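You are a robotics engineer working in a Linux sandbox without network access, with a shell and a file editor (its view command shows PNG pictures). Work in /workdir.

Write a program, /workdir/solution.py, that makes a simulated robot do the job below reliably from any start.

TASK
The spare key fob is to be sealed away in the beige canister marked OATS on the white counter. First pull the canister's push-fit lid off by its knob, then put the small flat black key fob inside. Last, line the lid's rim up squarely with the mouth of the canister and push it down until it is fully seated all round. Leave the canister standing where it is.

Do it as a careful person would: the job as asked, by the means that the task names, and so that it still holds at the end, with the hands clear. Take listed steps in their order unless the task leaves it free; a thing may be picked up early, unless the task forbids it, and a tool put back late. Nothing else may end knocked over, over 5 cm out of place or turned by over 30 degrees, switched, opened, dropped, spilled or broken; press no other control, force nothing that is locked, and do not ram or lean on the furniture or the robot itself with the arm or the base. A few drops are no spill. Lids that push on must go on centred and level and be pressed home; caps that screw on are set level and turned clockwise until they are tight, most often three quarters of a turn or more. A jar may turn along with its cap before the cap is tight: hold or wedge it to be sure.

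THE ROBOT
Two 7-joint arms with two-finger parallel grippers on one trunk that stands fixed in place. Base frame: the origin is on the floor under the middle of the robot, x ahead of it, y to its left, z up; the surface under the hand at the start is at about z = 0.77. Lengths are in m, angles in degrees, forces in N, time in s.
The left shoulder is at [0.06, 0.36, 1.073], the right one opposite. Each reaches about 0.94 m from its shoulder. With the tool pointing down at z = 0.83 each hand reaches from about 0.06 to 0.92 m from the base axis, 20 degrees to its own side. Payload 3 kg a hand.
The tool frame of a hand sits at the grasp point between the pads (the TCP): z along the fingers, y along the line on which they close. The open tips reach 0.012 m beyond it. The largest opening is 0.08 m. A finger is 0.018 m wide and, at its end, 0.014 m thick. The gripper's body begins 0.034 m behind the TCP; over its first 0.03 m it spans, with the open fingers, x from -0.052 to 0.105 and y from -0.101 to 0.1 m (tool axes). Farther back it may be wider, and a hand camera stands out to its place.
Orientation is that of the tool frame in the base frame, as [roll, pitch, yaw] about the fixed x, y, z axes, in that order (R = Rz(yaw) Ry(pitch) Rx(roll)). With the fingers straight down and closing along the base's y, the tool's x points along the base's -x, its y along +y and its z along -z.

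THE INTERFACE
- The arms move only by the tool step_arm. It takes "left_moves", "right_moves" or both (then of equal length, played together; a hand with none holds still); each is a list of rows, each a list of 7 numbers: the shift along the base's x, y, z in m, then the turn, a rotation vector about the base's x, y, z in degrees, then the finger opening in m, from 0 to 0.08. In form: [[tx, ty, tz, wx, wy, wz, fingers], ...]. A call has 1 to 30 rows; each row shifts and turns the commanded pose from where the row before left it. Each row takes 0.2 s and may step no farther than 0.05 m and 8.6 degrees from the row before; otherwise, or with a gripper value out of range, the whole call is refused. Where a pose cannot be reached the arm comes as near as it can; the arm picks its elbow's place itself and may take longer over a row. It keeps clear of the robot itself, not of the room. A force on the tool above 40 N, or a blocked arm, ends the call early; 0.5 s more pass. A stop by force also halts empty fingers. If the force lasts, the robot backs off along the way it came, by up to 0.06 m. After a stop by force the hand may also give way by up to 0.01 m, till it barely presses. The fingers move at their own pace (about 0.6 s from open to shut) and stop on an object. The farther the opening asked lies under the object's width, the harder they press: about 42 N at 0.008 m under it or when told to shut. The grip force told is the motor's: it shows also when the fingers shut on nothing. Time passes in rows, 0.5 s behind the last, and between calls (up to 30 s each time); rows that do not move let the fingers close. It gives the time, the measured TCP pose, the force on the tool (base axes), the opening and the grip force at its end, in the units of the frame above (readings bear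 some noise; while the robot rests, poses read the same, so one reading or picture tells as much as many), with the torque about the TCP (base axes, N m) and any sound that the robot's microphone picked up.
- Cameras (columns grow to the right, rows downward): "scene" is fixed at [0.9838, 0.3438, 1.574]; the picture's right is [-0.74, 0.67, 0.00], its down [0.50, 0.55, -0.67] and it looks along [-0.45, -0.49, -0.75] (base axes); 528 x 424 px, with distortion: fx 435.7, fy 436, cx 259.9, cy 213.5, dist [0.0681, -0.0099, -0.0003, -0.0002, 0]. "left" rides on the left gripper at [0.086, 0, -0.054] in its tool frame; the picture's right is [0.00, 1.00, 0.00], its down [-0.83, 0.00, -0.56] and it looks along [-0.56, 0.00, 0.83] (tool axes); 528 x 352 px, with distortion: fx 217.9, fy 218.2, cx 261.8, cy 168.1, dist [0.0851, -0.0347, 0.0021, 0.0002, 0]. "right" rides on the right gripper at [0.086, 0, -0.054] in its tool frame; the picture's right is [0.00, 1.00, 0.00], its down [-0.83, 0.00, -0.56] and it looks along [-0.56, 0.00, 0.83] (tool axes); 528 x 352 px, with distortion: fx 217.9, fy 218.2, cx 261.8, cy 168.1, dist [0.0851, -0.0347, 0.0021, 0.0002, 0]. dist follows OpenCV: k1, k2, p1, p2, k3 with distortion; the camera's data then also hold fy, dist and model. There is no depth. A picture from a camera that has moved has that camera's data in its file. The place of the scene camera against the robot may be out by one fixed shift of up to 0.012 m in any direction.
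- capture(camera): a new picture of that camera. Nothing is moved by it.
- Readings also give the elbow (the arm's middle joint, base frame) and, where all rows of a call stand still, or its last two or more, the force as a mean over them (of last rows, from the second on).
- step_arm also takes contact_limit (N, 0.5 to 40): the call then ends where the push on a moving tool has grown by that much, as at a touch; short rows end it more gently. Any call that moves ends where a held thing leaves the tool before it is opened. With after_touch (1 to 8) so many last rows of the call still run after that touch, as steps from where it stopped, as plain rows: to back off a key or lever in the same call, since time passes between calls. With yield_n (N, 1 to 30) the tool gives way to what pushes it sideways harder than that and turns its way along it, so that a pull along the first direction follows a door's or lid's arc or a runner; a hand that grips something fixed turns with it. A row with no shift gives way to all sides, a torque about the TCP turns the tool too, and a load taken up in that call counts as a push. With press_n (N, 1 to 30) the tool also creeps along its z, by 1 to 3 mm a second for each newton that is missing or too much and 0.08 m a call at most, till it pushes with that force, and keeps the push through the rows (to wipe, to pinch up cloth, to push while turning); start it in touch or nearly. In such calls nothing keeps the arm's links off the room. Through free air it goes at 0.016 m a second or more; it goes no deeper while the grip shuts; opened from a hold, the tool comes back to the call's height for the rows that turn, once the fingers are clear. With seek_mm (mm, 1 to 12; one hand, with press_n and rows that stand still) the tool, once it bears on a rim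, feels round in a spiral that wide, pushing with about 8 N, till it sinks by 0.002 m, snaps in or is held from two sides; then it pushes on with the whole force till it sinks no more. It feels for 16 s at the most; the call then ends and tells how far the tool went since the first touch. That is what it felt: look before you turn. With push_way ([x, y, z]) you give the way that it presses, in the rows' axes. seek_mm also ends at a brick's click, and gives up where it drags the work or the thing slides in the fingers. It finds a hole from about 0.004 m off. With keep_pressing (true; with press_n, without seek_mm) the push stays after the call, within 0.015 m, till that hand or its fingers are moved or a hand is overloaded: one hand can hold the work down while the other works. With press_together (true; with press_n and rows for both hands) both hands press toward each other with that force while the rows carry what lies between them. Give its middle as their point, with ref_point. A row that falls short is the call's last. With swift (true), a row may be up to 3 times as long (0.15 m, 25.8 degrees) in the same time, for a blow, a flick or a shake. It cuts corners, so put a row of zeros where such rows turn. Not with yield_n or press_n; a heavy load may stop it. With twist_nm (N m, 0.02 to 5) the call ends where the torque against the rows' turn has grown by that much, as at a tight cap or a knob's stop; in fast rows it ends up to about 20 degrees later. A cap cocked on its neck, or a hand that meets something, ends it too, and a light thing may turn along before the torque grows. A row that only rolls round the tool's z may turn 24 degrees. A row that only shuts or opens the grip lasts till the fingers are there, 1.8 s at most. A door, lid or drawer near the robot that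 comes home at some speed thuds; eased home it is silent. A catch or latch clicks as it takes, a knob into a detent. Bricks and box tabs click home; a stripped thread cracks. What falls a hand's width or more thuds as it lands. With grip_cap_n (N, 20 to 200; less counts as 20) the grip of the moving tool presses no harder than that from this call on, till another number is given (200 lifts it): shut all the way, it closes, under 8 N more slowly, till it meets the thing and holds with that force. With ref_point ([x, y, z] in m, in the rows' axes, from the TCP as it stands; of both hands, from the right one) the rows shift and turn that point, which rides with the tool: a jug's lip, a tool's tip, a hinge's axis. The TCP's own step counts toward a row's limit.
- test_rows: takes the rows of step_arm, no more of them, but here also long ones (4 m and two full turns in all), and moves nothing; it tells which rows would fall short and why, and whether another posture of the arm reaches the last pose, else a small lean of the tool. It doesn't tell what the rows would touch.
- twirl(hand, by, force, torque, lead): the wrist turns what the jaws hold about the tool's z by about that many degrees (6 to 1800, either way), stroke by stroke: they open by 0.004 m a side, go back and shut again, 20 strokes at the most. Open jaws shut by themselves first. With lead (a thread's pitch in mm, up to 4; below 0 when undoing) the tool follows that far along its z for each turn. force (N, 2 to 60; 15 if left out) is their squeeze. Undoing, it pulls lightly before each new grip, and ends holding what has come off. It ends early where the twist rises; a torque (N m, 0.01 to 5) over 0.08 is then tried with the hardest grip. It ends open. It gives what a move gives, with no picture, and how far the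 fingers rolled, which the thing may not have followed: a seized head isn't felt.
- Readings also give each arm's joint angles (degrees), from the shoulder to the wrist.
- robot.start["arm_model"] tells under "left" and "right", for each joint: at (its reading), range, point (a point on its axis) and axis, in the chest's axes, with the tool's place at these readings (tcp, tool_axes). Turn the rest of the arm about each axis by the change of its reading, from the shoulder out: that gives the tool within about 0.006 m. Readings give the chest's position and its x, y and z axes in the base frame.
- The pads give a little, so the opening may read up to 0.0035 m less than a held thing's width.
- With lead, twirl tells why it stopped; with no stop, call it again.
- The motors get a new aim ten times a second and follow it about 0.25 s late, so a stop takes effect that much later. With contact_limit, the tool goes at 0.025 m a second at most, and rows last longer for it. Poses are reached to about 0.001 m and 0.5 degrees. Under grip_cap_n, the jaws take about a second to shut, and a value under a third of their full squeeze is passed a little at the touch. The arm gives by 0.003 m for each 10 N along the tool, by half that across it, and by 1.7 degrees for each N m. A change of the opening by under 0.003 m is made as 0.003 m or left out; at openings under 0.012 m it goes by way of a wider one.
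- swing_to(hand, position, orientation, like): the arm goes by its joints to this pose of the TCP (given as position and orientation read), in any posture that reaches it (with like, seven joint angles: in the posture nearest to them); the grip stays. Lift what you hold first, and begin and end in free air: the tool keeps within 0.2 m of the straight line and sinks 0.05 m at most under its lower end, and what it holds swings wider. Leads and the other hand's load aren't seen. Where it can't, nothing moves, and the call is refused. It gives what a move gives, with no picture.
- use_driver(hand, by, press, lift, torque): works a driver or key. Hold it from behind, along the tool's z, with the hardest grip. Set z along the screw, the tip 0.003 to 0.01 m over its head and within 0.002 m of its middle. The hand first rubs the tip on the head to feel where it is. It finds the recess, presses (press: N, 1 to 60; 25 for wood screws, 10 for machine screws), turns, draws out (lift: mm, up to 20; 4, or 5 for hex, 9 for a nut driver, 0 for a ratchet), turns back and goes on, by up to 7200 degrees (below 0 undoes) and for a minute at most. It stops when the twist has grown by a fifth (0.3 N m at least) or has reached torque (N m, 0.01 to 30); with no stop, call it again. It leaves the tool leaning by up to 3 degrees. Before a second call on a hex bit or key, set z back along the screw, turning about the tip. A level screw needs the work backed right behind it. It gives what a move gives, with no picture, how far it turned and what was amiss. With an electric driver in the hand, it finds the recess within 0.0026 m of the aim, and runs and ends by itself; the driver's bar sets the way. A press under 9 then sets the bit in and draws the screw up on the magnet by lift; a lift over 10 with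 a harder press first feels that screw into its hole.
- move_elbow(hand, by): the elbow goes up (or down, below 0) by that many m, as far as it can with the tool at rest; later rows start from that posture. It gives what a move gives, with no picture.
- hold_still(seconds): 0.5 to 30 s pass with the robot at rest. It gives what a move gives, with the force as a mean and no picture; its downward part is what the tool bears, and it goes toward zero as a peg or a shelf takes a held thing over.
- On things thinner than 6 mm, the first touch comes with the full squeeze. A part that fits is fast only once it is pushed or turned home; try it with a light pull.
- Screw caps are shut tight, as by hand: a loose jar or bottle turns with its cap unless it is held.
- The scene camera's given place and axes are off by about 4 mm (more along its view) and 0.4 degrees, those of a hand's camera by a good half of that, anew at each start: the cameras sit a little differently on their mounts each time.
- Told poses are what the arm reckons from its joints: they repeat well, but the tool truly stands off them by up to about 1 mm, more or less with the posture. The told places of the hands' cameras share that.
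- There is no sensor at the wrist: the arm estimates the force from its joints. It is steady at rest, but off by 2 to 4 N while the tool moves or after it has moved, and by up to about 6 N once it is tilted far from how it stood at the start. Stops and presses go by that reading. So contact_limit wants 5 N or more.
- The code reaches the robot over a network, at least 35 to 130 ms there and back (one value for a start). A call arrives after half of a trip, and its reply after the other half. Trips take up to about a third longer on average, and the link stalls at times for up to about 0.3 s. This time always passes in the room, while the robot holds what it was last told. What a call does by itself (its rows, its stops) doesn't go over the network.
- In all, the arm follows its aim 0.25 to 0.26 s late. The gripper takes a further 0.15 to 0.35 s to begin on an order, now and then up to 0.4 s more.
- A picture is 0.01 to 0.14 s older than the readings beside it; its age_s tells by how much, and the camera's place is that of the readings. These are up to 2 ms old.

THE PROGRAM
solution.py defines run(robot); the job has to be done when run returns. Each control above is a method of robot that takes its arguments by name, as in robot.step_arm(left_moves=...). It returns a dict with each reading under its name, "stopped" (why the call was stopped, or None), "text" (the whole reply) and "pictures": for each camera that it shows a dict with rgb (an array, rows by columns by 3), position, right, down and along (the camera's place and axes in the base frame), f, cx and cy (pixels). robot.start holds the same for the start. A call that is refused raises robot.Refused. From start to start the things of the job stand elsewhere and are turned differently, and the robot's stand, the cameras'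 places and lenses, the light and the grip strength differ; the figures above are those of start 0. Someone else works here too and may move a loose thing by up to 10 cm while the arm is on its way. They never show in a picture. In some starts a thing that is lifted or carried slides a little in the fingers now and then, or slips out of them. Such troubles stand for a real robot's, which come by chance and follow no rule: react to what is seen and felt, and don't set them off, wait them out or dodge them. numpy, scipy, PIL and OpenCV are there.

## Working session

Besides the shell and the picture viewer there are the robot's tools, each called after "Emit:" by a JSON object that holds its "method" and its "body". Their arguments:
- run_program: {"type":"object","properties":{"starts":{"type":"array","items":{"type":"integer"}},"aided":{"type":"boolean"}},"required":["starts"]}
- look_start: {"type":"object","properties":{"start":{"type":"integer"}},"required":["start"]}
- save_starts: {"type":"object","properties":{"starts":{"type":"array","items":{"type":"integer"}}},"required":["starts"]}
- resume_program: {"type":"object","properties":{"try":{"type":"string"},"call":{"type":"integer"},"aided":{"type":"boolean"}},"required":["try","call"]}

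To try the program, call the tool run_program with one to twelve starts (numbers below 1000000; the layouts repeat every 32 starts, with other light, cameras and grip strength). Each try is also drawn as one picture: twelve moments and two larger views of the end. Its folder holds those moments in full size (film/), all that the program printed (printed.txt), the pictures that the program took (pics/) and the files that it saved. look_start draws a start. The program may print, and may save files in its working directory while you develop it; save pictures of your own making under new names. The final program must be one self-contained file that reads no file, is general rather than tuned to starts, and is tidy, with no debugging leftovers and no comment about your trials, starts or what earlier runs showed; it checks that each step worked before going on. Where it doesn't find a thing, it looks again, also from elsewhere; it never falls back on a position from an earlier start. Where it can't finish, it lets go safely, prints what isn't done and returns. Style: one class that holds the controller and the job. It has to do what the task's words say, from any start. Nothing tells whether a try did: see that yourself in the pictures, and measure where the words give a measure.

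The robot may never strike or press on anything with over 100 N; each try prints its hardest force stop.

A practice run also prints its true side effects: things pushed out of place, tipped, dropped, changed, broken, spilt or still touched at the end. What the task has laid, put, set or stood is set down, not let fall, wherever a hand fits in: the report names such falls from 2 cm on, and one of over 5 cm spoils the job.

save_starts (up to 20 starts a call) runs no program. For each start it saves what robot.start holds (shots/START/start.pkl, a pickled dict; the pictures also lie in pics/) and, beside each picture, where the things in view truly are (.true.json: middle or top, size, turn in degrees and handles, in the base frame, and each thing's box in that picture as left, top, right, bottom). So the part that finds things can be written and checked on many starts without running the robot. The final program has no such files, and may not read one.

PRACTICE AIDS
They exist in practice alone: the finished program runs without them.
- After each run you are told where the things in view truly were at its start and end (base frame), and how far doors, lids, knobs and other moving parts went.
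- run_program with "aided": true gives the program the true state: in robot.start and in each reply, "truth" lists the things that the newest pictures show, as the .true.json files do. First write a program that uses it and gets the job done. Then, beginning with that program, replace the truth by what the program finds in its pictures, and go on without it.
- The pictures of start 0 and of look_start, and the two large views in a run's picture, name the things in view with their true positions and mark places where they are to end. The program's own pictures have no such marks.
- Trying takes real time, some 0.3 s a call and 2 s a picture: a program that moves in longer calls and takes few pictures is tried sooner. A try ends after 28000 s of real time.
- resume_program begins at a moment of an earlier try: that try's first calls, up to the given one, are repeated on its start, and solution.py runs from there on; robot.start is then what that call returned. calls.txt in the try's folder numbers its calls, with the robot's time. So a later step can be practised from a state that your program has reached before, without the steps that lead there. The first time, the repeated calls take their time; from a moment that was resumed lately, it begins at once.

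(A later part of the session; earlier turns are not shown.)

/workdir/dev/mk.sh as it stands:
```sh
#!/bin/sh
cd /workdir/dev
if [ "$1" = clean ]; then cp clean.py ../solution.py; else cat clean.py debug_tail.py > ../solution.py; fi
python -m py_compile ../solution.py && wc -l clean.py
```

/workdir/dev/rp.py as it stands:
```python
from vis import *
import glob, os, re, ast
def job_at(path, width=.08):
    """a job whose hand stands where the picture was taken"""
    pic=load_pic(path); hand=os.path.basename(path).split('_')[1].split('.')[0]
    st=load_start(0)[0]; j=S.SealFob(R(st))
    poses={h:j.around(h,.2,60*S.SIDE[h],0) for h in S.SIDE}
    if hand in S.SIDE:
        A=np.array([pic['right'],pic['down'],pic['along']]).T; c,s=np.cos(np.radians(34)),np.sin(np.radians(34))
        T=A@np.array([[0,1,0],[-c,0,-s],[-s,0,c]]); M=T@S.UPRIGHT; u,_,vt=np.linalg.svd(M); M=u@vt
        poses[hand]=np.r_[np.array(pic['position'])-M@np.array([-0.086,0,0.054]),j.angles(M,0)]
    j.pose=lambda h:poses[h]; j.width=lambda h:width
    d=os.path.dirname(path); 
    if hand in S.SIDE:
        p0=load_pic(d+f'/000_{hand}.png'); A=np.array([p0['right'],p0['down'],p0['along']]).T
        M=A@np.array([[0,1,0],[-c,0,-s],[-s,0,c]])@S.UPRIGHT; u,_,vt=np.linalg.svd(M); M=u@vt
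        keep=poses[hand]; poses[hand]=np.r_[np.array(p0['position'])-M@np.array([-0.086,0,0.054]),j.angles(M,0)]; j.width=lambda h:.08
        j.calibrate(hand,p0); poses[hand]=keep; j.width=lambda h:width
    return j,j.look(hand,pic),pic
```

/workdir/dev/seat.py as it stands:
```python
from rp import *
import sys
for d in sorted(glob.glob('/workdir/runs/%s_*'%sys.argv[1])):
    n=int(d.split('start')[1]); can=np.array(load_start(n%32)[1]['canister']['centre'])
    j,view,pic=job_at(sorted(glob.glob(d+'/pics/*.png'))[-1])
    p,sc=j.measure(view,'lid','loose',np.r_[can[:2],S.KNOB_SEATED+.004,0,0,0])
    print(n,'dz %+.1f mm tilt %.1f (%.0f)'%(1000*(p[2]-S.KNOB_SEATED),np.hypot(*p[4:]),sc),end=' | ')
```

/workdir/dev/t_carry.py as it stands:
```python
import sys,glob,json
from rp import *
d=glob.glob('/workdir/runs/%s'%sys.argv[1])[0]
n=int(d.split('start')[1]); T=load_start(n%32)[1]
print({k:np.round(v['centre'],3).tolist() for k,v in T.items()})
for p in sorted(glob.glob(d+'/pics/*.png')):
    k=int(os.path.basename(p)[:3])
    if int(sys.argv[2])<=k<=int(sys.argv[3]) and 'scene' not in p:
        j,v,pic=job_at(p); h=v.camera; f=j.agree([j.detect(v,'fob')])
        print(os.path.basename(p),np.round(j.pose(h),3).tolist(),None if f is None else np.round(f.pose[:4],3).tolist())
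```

```bash
cd /workdir/dev; sed -n 1,50p ../runs/045_start351/calls.txt | awk '{printf "%s:%s(%s) ", $1, substr($4,1,4),$2}'; echo; python t_carry.py 045_start351 20 62
```

```text
1:step(5.2) 2:test(5.3) 3:step(7.8) 4:capt(7.9) 5:step(10.1) 6:capt(10.2) 7:step(12.4) 8:capt(12.5) 9:step(14.7) 10:step(16.4) 11:step(17.6) 12:capt(17.6) 13:test(18.2) 14:step(20.6) 15:step(27.2) 16:step(28.7) 17:step(30.5) 18:step(32.3) 19:step(34.6) 20:capt(34.7) 21:test(36.0) 22:step(38.3) 23:capt(38.4) 24:step(46.0) 25:step(47.7) 26:capt(47.8) 27:step(49.7) 28:capt(49.8) 29:step(50.8) 30:step(51.5) 31:step(52.5) 32:step(53.8) 33:step(55.6) 34:step(58.1) 35:hold(59.7) 36:step(65.6) 37:capt(65.7) 38:capt(66.1) 39:capt(66.3) 40:capt(66.8) 41:capt(67.0) 42:capt(67.5) 43:capt(67.6) 44:step(70.4) 45:step(71.9) 46:capt(72.0) 47:step(74.2) 48:capt(74.2) 49:step(77.6) 50:capt(77.6) 
{'canister': [0.646, -0.213, 0.837], 'key fob': [0.676, -0.004, 0.776], 'lid': [0.646, -0.213, 0.913], 'plant stake': [0.509, -0.325, 0.772]}
025_right.png [0.794, -0.108, 0.987, -50.971, 0.269, -0.218] None
029_right.png [0.675, -0.006, 0.991, -76.72, 0.27, 0.014] [0.675, -0.005, 0.776, 103.415]
033_right.png [0.675, -0.006, 0.813, -76.699, 0.278, 0.009] [0.676, -0.007, 0.776, 103.362]
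035_right.png [0.676, -0.008, 0.785, -76.212, 0.298, 0.002] [0.677, -0.007, 0.776, 103.371]
047_right.png [0.48, -0.359, 1.2, 24.929, 0.333, -0.181] None
048_left.png [0.482, 0.361, 1.2, -25.122, 0.21, -0.144] None
050_right.png [0.48, -0.359, 1.2, 24.93, 0.349, -0.176] None
051_right.png [0.48, -0.359, 1.2, 24.924, 0.348, -0.174] None
052_left.png [0.482, 0.361, 1.2, -25.123, 0.211, -0.144] None
056_left.png [0.66, 0.2, 1.199, -15.019, 0.177, 0.038] None
059_left.png [0.537, -0.038, 1.201, -39.742, 0.307, 0.12] None
061_left.png [0.678, 0.415, 1.201, 4.94, -0.15, -0.602] None
```

View /workdir/runs/045_start351/film.png

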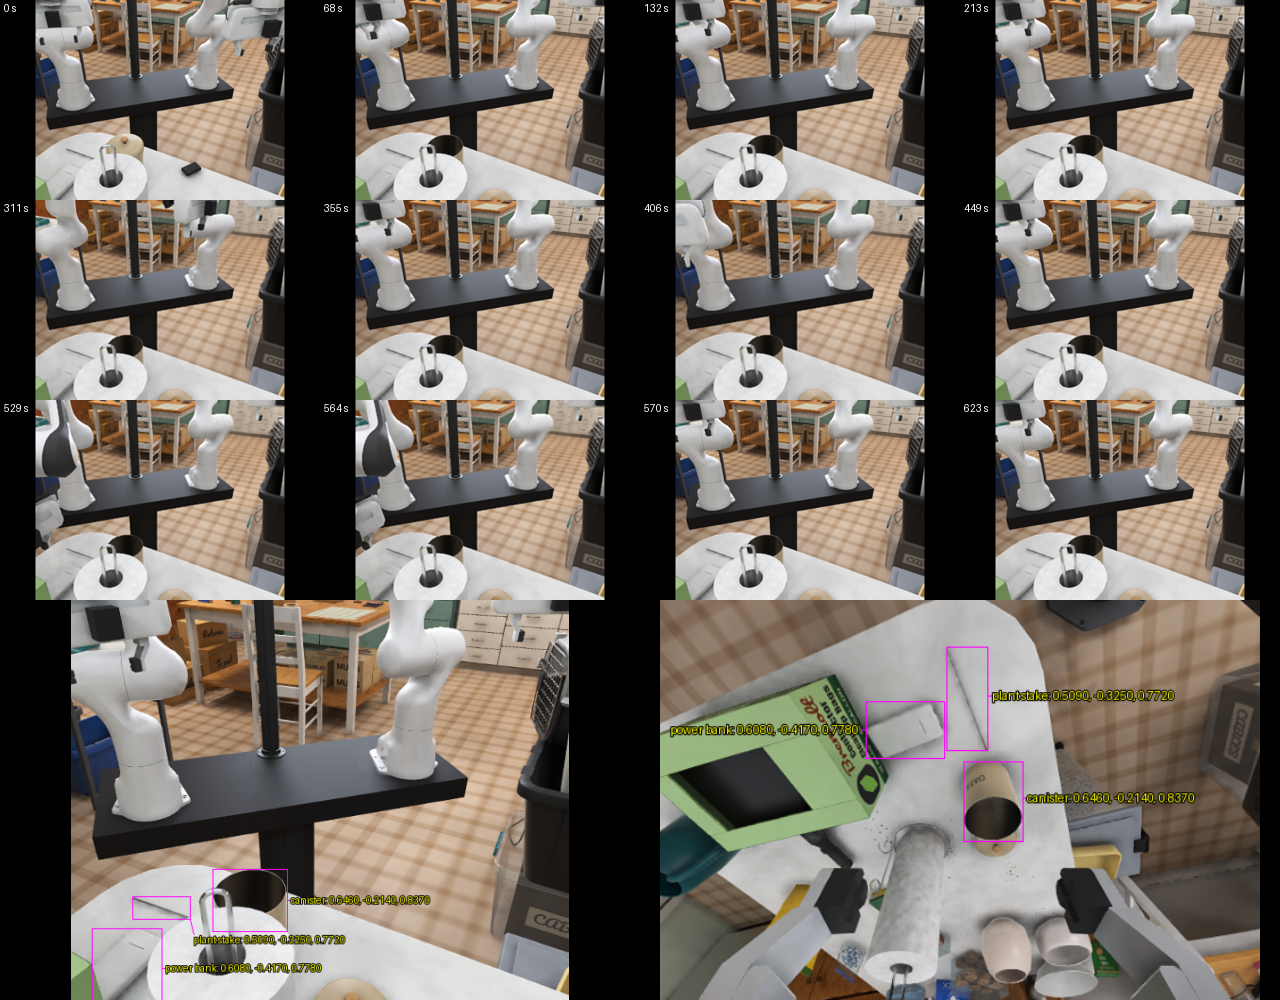

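```bash
cd /workdir; cp solution.py dev/final_v4.py; cat > solution.py <<'EOF'
def run(robot):
    print([l for l in robot.start["text"].splitlines() if not l.startswith(("left", "chest", "right_joint", "right_elbow"))])
    for t in robot.start.get("truth", []):
        if t["name"] == "key fob":
            print(t)
    r = robot.capture(camera="right")
    print([t for t in r.get("truth", []) if t["name"] == "key fob"])
EOF
```

```text
(no output)
```

Emit:
{"method": "resume_program", "body": {"try": "045_start351", "call": 32, "aided": true}}

```text
start 351: the program ran to its end; ended at 54 s after 1 calls; force stops 0; side effects: key fob is still touched; picture: runs/046_start351/film.png
truly, at the start (base frame, m): canister middle [0.646, -0.213, 0.837], turned -28.0 degrees; key fob middle [0.676, -0.004, 0.776], turned -77.0 degrees; lid middle [0.646, -0.213, 0.913], turned -28.0 degrees; plant stake middle [0.509, -0.325, 0.772], turned -132.0 degrees; power bank middle [0.608, -0.417, 0.778], turned -133.0 degrees
truly, at the end (base frame, m): canister middle [0.646, -0.214, 0.837], turned -28.0 degrees; key fob middle [0.677, -0.004, 0.776], turned -76.0 degrees; lid middle [0.795, -0.107, 0.792], turned -73.0 degrees; paper towel stand middle [0.898, -0.276, 0.95], turned -95.0 degrees; plant stake middle [0.509, -0.325, 0.772], turned -132.0 degrees; paper towel roll middle [0.898, -0.276, 0.918], turned -135.0 degrees; yellow basket middle [0.87, 0.29, 0.657], turned -147.0 degrees; litter bin lid middle [0.88, 0.287, 0.615], turned to -0.0 degrees (shut 0.0, open 80.0); power bank middle [0.608, -0.417, 0.778], turned -133.0 degrees
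truly, parts that move: litter bin lid turns from 0 (shut) to 80 (open) degrees: -0 at the start, -0 to -0 on the way, -0 at the end
['time_s: 53.8', 'right_position: [0.6775, -0.0063, 0.7823]', 'right_orientation: [-180.0, 0.0, 103.7]', 'right_wrist_force: [0.3, -0.5, 1.0]', 'right_mean force: [-0.25, -0.44, 0.92]', 'right_wrist_torque: [0.1, 0.09, 0.1]', 'right_width: 0.0343', 'right_grip_force: 21.8', "right joints allow a turn about the tool's z of: [30.0, -340.0]"]
{'name': 'key fob', 'centre': [0.677, -0.004, 0.776], 'size': [0.06, 0.035, 0.012], 'yaw': -76.0, 'tilt': 0, 'foot_top_z': [0.77, 0.782]}
[{'name': 'key fob', 'centre': [0.677, -0.004, 0.776], 'size': [0.06, 0.035, 0.012], 'yaw': -76.0, 'tilt': 0, 'foot_top_z': [0.77, 0.782]}]
```

Emit:
{"method": "resume_program", "body": {"try": "045_start351", "call": 33, "aided": true}}

```text
start 351: the program ran to its end; ended at 56 s after 1 calls; force stops 0; side effects: key fob is still touched; picture: runs/047_start351/film.png
truly, at the start (base frame, m): canister middle [0.646, -0.213, 0.837], turned -28.0 degrees; key fob middle [0.676, -0.004, 0.776], turned -77.0 degrees; lid middle [0.646, -0.213, 0.913], turned -28.0 degrees; plant stake middle [0.509, -0.325, 0.772], turned -132.0 degrees; power bank middle [0.608, -0.417, 0.778], turned -133.0 degrees
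truly, at the end (base frame, m): canister middle [0.646, -0.214, 0.837], turned -28.0 degrees; key fob middle [0.676, -0.004, 0.792], turned -76.0 degrees; lid middle [0.795, -0.107, 0.792], turned -73.0 degrees; paper towel stand middle [0.898, -0.276, 0.95], turned -95.0 degrees; plant stake middle [0.509, -0.325, 0.772], turned -132.0 degrees; paper towel roll middle [0.898, -0.276, 0.918], turned -135.0 degrees; yellow basket middle [0.87, 0.29, 0.657], turned -147.0 degrees; litter bin lid middle [0.88, 0.287, 0.615], turned to -0.0 degrees (shut 0.0, open 80.0); power bank middle [0.608, -0.417, 0.778], turned -133.0 degrees
truly, parts that move: litter bin lid turns from 0 (shut) to 80 (open) degrees: -0 at the start, -0 to -0 on the way, -0 at the end
['time_s: 55.6', 'right_position: [0.6763, -0.0067, 0.7979]', 'right_orientation: [180.0, 0.0, 103.2]', 'right_wrist_force: [-0.1, -0.7, -2.4]', 'right_wrist_torque: [-0.01, 0.04, -0.11]', 'right_width: 0.0343', 'right_grip_force: 21.8', "right joints allow a turn about the tool's z of: [30.0, -340.0]"]
{'name': 'key fob', 'centre': [0.676, -0.004, 0.792], 'size': [0.06, 0.035, 0.012], 'yaw': -76.0, 'tilt': 0, 'foot_top_z': [0.786, 0.798]}
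[{'name': 'key fob', 'centre': [0.676, -0.004, 0.792], 'size': [0.06, 0.035, 0.012], 'yaw': -76.0, 'tilt': 0, 'foot_top_z': [0.786, 0.798]}]
```

Emit:
{"method": "resume_program", "body": {"try": "045_start351", "call": 34, "aided": true}}

```text
start 351: the program ran to its end; ended at 57 s after 1 calls; force stops 0; side effects: none; picture: runs/048_start351/film.png
truly, at the start (base frame, m): canister middle [0.646, -0.213, 0.837], turned -28.0 degrees; key fob middle [0.676, -0.004, 0.776], turned -77.0 degrees; lid middle [0.646, -0.213, 0.913], turned -28.0 degrees; plant stake middle [0.509, -0.325, 0.772], turned -132.0 degrees; power bank middle [0.608, -0.417, 0.778], turned -133.0 degrees
truly, at the end (base frame, m): canister middle [0.646, -0.214, 0.837], turned -28.0 degrees; key fob middle [0.678, -0.004, 0.776], turned -80.0 degrees; lid middle [0.795, -0.107, 0.792], turned -73.0 degrees; paper towel stand middle [0.898, -0.276, 0.95], turned -95.0 degrees; paper towel roll middle [0.898, -0.276, 0.918], turned -135.0 degrees; plant stake middle [0.509, -0.325, 0.772], turned -132.0 degrees; yellow basket middle [0.87, 0.29, 0.657], turned -147.0 degrees; power bank middle [0.608, -0.417, 0.778], turned -133.0 degrees; litter bin lid middle [0.88, 0.287, 0.615], turned to -0.0 degrees (shut 0.0, open 80.0)
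truly, parts that move: litter bin lid turns from 0 (shut) to 80 (open) degrees: -0 at the start, -0 to -0 on the way, -0 at the end
['time_s: 57.1', 'right_position: [0.6769, -0.0062, 0.8805]', 'right_orientation: [180.0, 0.0, 103.2]', 'right_wrist_force: [0.6, -0.2, -0.9]', 'right_wrist_torque: [0.03, 0.14, 0.15]', 'right_width: 0.0', 'right_grip_force: 16.2', "right joints allow a turn about the tool's z of: [30.0, -340.0]", 'stopped in row 5 (right hand): the held thing left the tool; the commanded pose is now the measured one']
{'name': 'key fob', 'centre': [0.678, -0.004, 0.776], 'size': [0.06, 0.035, 0.012], 'yaw': -80.0, 'tilt': 0, 'foot_top_z': [0.77, 0.782]}
[{'name': 'key fob', 'centre': [0.678, -0.004, 0.776], 'size': [0.06, 0.035, 0.012], 'yaw': -80.0, 'tilt': 0, 'foot_top_z': [0.77, 0.782]}]
```

```bash
cd /workdir/dev; ./mk.sh clean; md5sum ../solution.py final_v4.py
```

```text
1094 clean.py
c82fa62f77d38b885dcebc99d2e5fa11  ../solution.py
c82fa62f77d38b885dcebc99d2e5fa11  final_v4.py
```

```bash
cd /workdir; md5sum solution.py dev/final_v4.py dev/clean.py; cd dev; for r in 043 044 045; do python verify.py $r && cp ../t.png ../t$r.png; python seat.py $r; echo; done
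```

```text
c82fa62f77d38b885dcebc99d2e5fa11  solution.py
c82fa62f77d38b885dcebc99d2e5fa11  dev/final_v4.py
c82fa62f77d38b885dcebc99d2e5fa11  dev/clean.py
320 dz +0.8 mm tilt 0.3 (518) | 321 dz +0.3 mm tilt 0.5 (476) | 322 dz +1.3 mm tilt 0.4 (487) | 323 dz +0.3 mm tilt 0.7 (481) | 324 dz +0.4 mm tilt 0.1 (512) | 325 dz +0.2 mm tilt 0.4 (493) | 326 dz +0.8 mm tilt 0.2 (429) | 327 dz -0.4 mm tilt 0.3 (503) | 328 dz +1.4 mm tilt 0.2 (506) | 329 dz +0.1 mm tilt 0.1 (491) | 330 dz +0.8 mm tilt 0.6 (458) | 
331 dz +1.8 mm tilt 0.3 (492) | 332 dz +1.4 mm tilt 0.2 (434) | 333 dz +0.7 mm tilt 0.2 (447) | 334 dz -0.1 mm tilt 0.3 (413) | 335 dz +0.2 mm tilt 0.3 (471) | 336 dz +0.7 mm tilt 0.2 (498) | 337 dz +1.3 mm tilt 0.4 (465) | 338 dz +0.4 mm tilt 0.2 (484) | 339 dz +0.4 mm tilt 0.0 (505) | 340 dz +0.7 mm tilt 0.4 (505) | 341 dz +0.9 mm tilt 0.5 (470) | 
342 dz +0.5 mm tilt 0.1 (524) | 343 dz +0.8 mm tilt 0.2 (508) | 344 dz +0.3 mm tilt 0.5 (448) | 345 dz +1.2 mm tilt 0.1 (465) | 346 dz +1.3 mm tilt 0.3 (483) | 347 dz +0.6 mm tilt 0.1 (469) | 348 dz +2.0 mm tilt 0.3 (492) | 349 dz -0.1 mm tilt 0.4 (463) | 350 dz +0.9 mm tilt 0.4 (498) | 351 dz -19.7 mm tilt 7.9 (0) | 
```

View /workdir/t043.png

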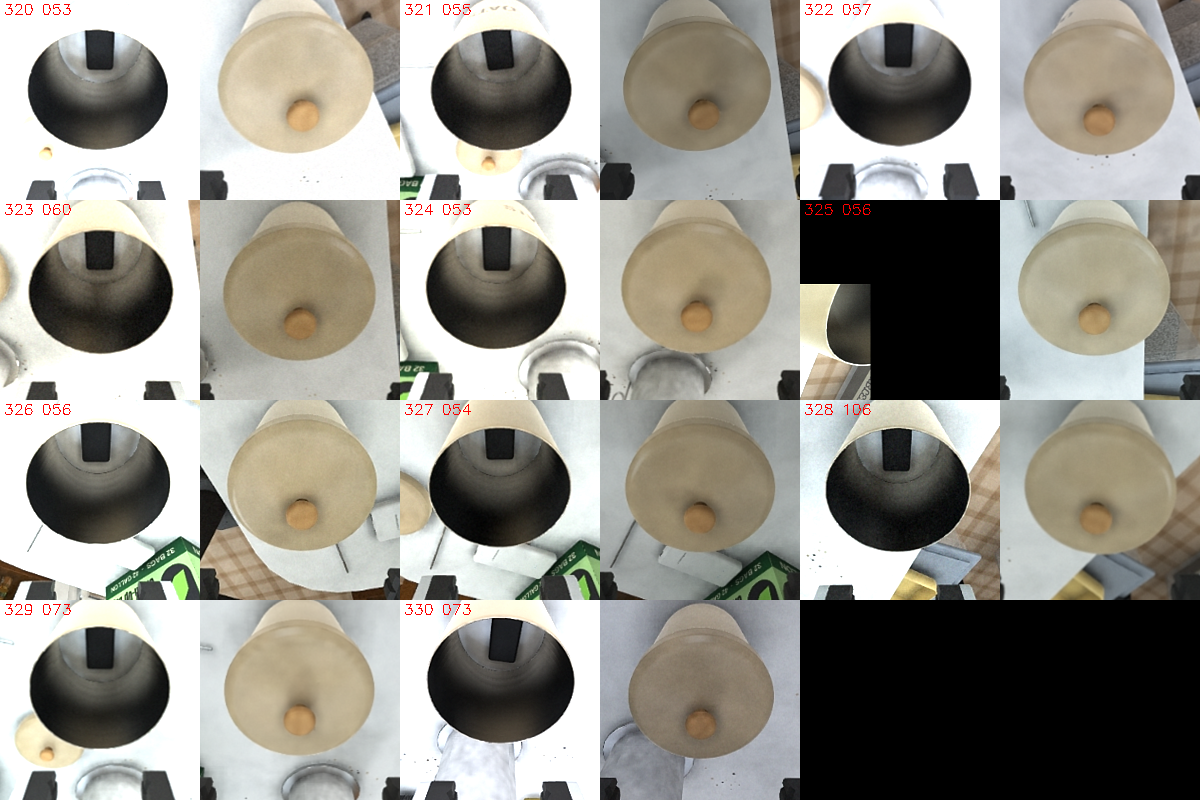

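View /workdir/t044.png

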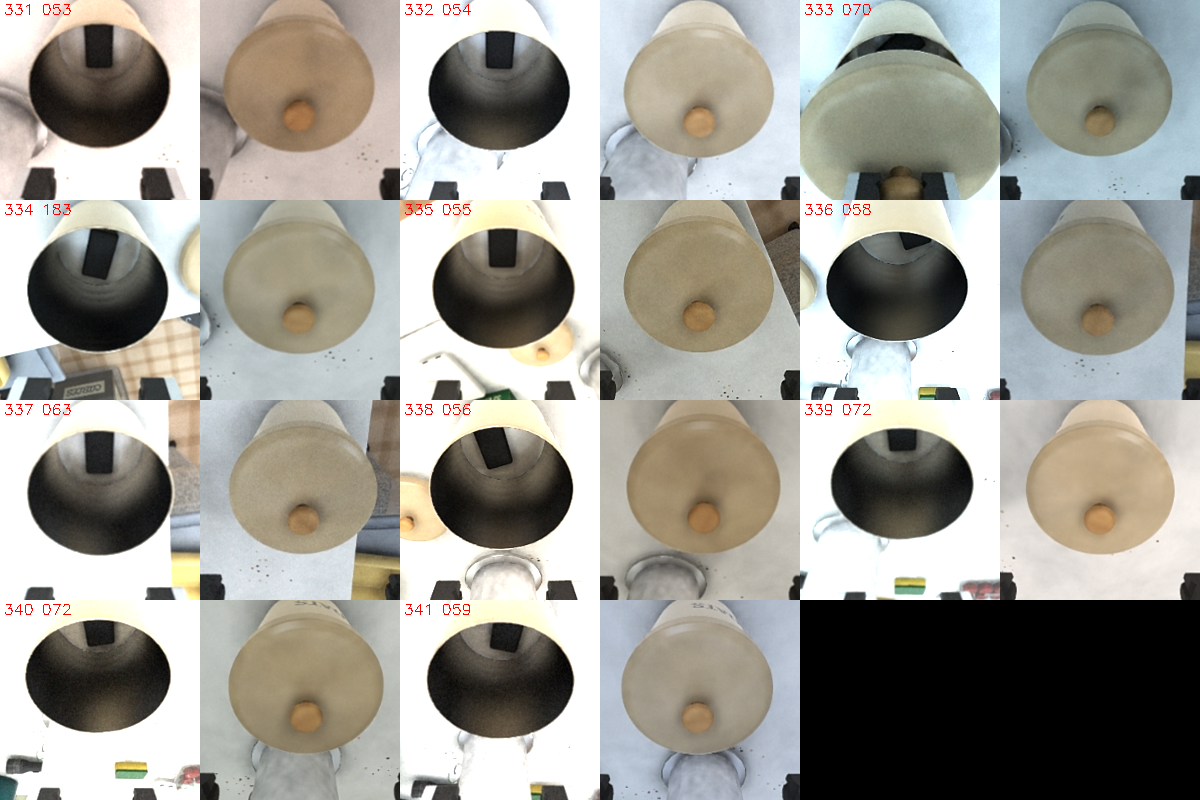

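View /workdir/t045.png

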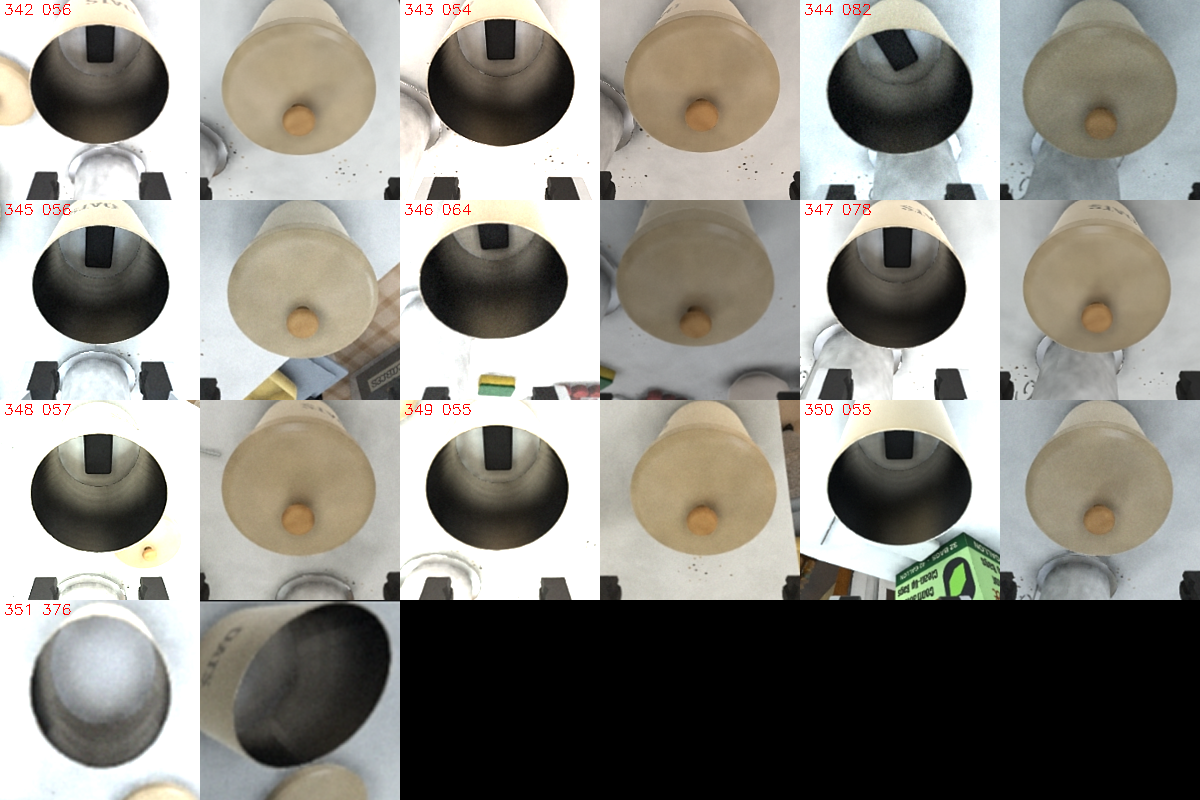

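```bash
cd /workdir; python -m py_compile solution.py && echo compiles; python -m pyflakes solution.py 2>&1 | head -3; echo "long lines: $(awk 'length>120' solution.py | wc -l)"; grep -n "^class \|^def \|^import \|^from " solution.py; echo "--- file access / truth / debug:"; grep -n "open(\|truth\|pickle\|imwrite\|_log\|time\.sleep" solution.py; echo "--- comments and prints:"; grep -n "#\|print(" solution.py | grep -v "# ----" | cut -c1-150; for d in runs/04[345]_start*; do cmp -s $d/solution.py solution.py || echo "differs: $d"; done; cat runs/04[345]_start*/printed.txt | sort | uniq -c
```

```text
compiles
python3.13: No module named pyflakes
long lines: 0
6:import itertools
7:import re
8:from types import SimpleNamespace
10:import cv2
11:import numpy as np
12:from scipy.spatial.transform import Rotation
83:class SealFob:
1093:def run(robot):
--- file access / truth / debug:
--- comments and prints:
14:# The robot.
22:# The things. The lid's frame is at the middle of its knob, the canister's at the middle of its mouth.
35:# Shades as ranges of log brightness, log red/blue and log red/green, all against the counter's white.
45:# Seen from above, each thing is a patch of one shade within a ring of another: (shade, radius from, radius to).
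52:# The forms in which a thing may show: its height there, the yaws to try, how far a fit may move each part
53:# of its pose, and the share of its outline that has to lie on edges.
65:# The work space, as a grid of cells with levels above the counter.
72:HOVER = RIM + 0.085              # height at which things are carried
73:HIGH = 1.2                       # height at which an empty hand waits, turns or searches
74:RELEASE = 0.006                  # how much wider the fingers open to let go
75:KNOB_GRIP = 0.003                # grasp point above the middle of the knob
77:TOUCH = 6.0                      # newtons that count as a touch
78:PRESS, PRESS_MOST = 15.0, 36.0   # newtons on the lid once it has snapped, and the most before that
79:DRAG_COST = 4.0                  # how much easier a grasp has to get for a drag to be worth it
294:        # Blur spreads an edge evenly to both sides only in linear light.
840:                    self.things[name] = before  # A distant camera can confirm a place, but not improve on it.
938:            # Shut fingers fit in anywhere, but the outer finger of an open hand reaches farther.
1012:            # Held askew, the lid would hide the mouth from the camera; taken off the counter, it hangs level.
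1069:                print(f"While backing off: {trouble}.")
1084:                    print(f"Trouble: {trouble}.")
1087:                print("Not done: " + "; ".join(undone for _, undone in steps[number:]) + ".")
1090:        print("Done: the fob is in the canister and the lid is pressed home.")
     31 Done: the fob is in the canister and the lid is pressed home.
      1 Not done: the fob is not in the canister; the lid is not pressed home.
     19 Trouble: the fob is not to be seen.
      6 Trouble: the fob slipped from the fingers.
      3 Trouble: the lid slipped from the fingers.
```

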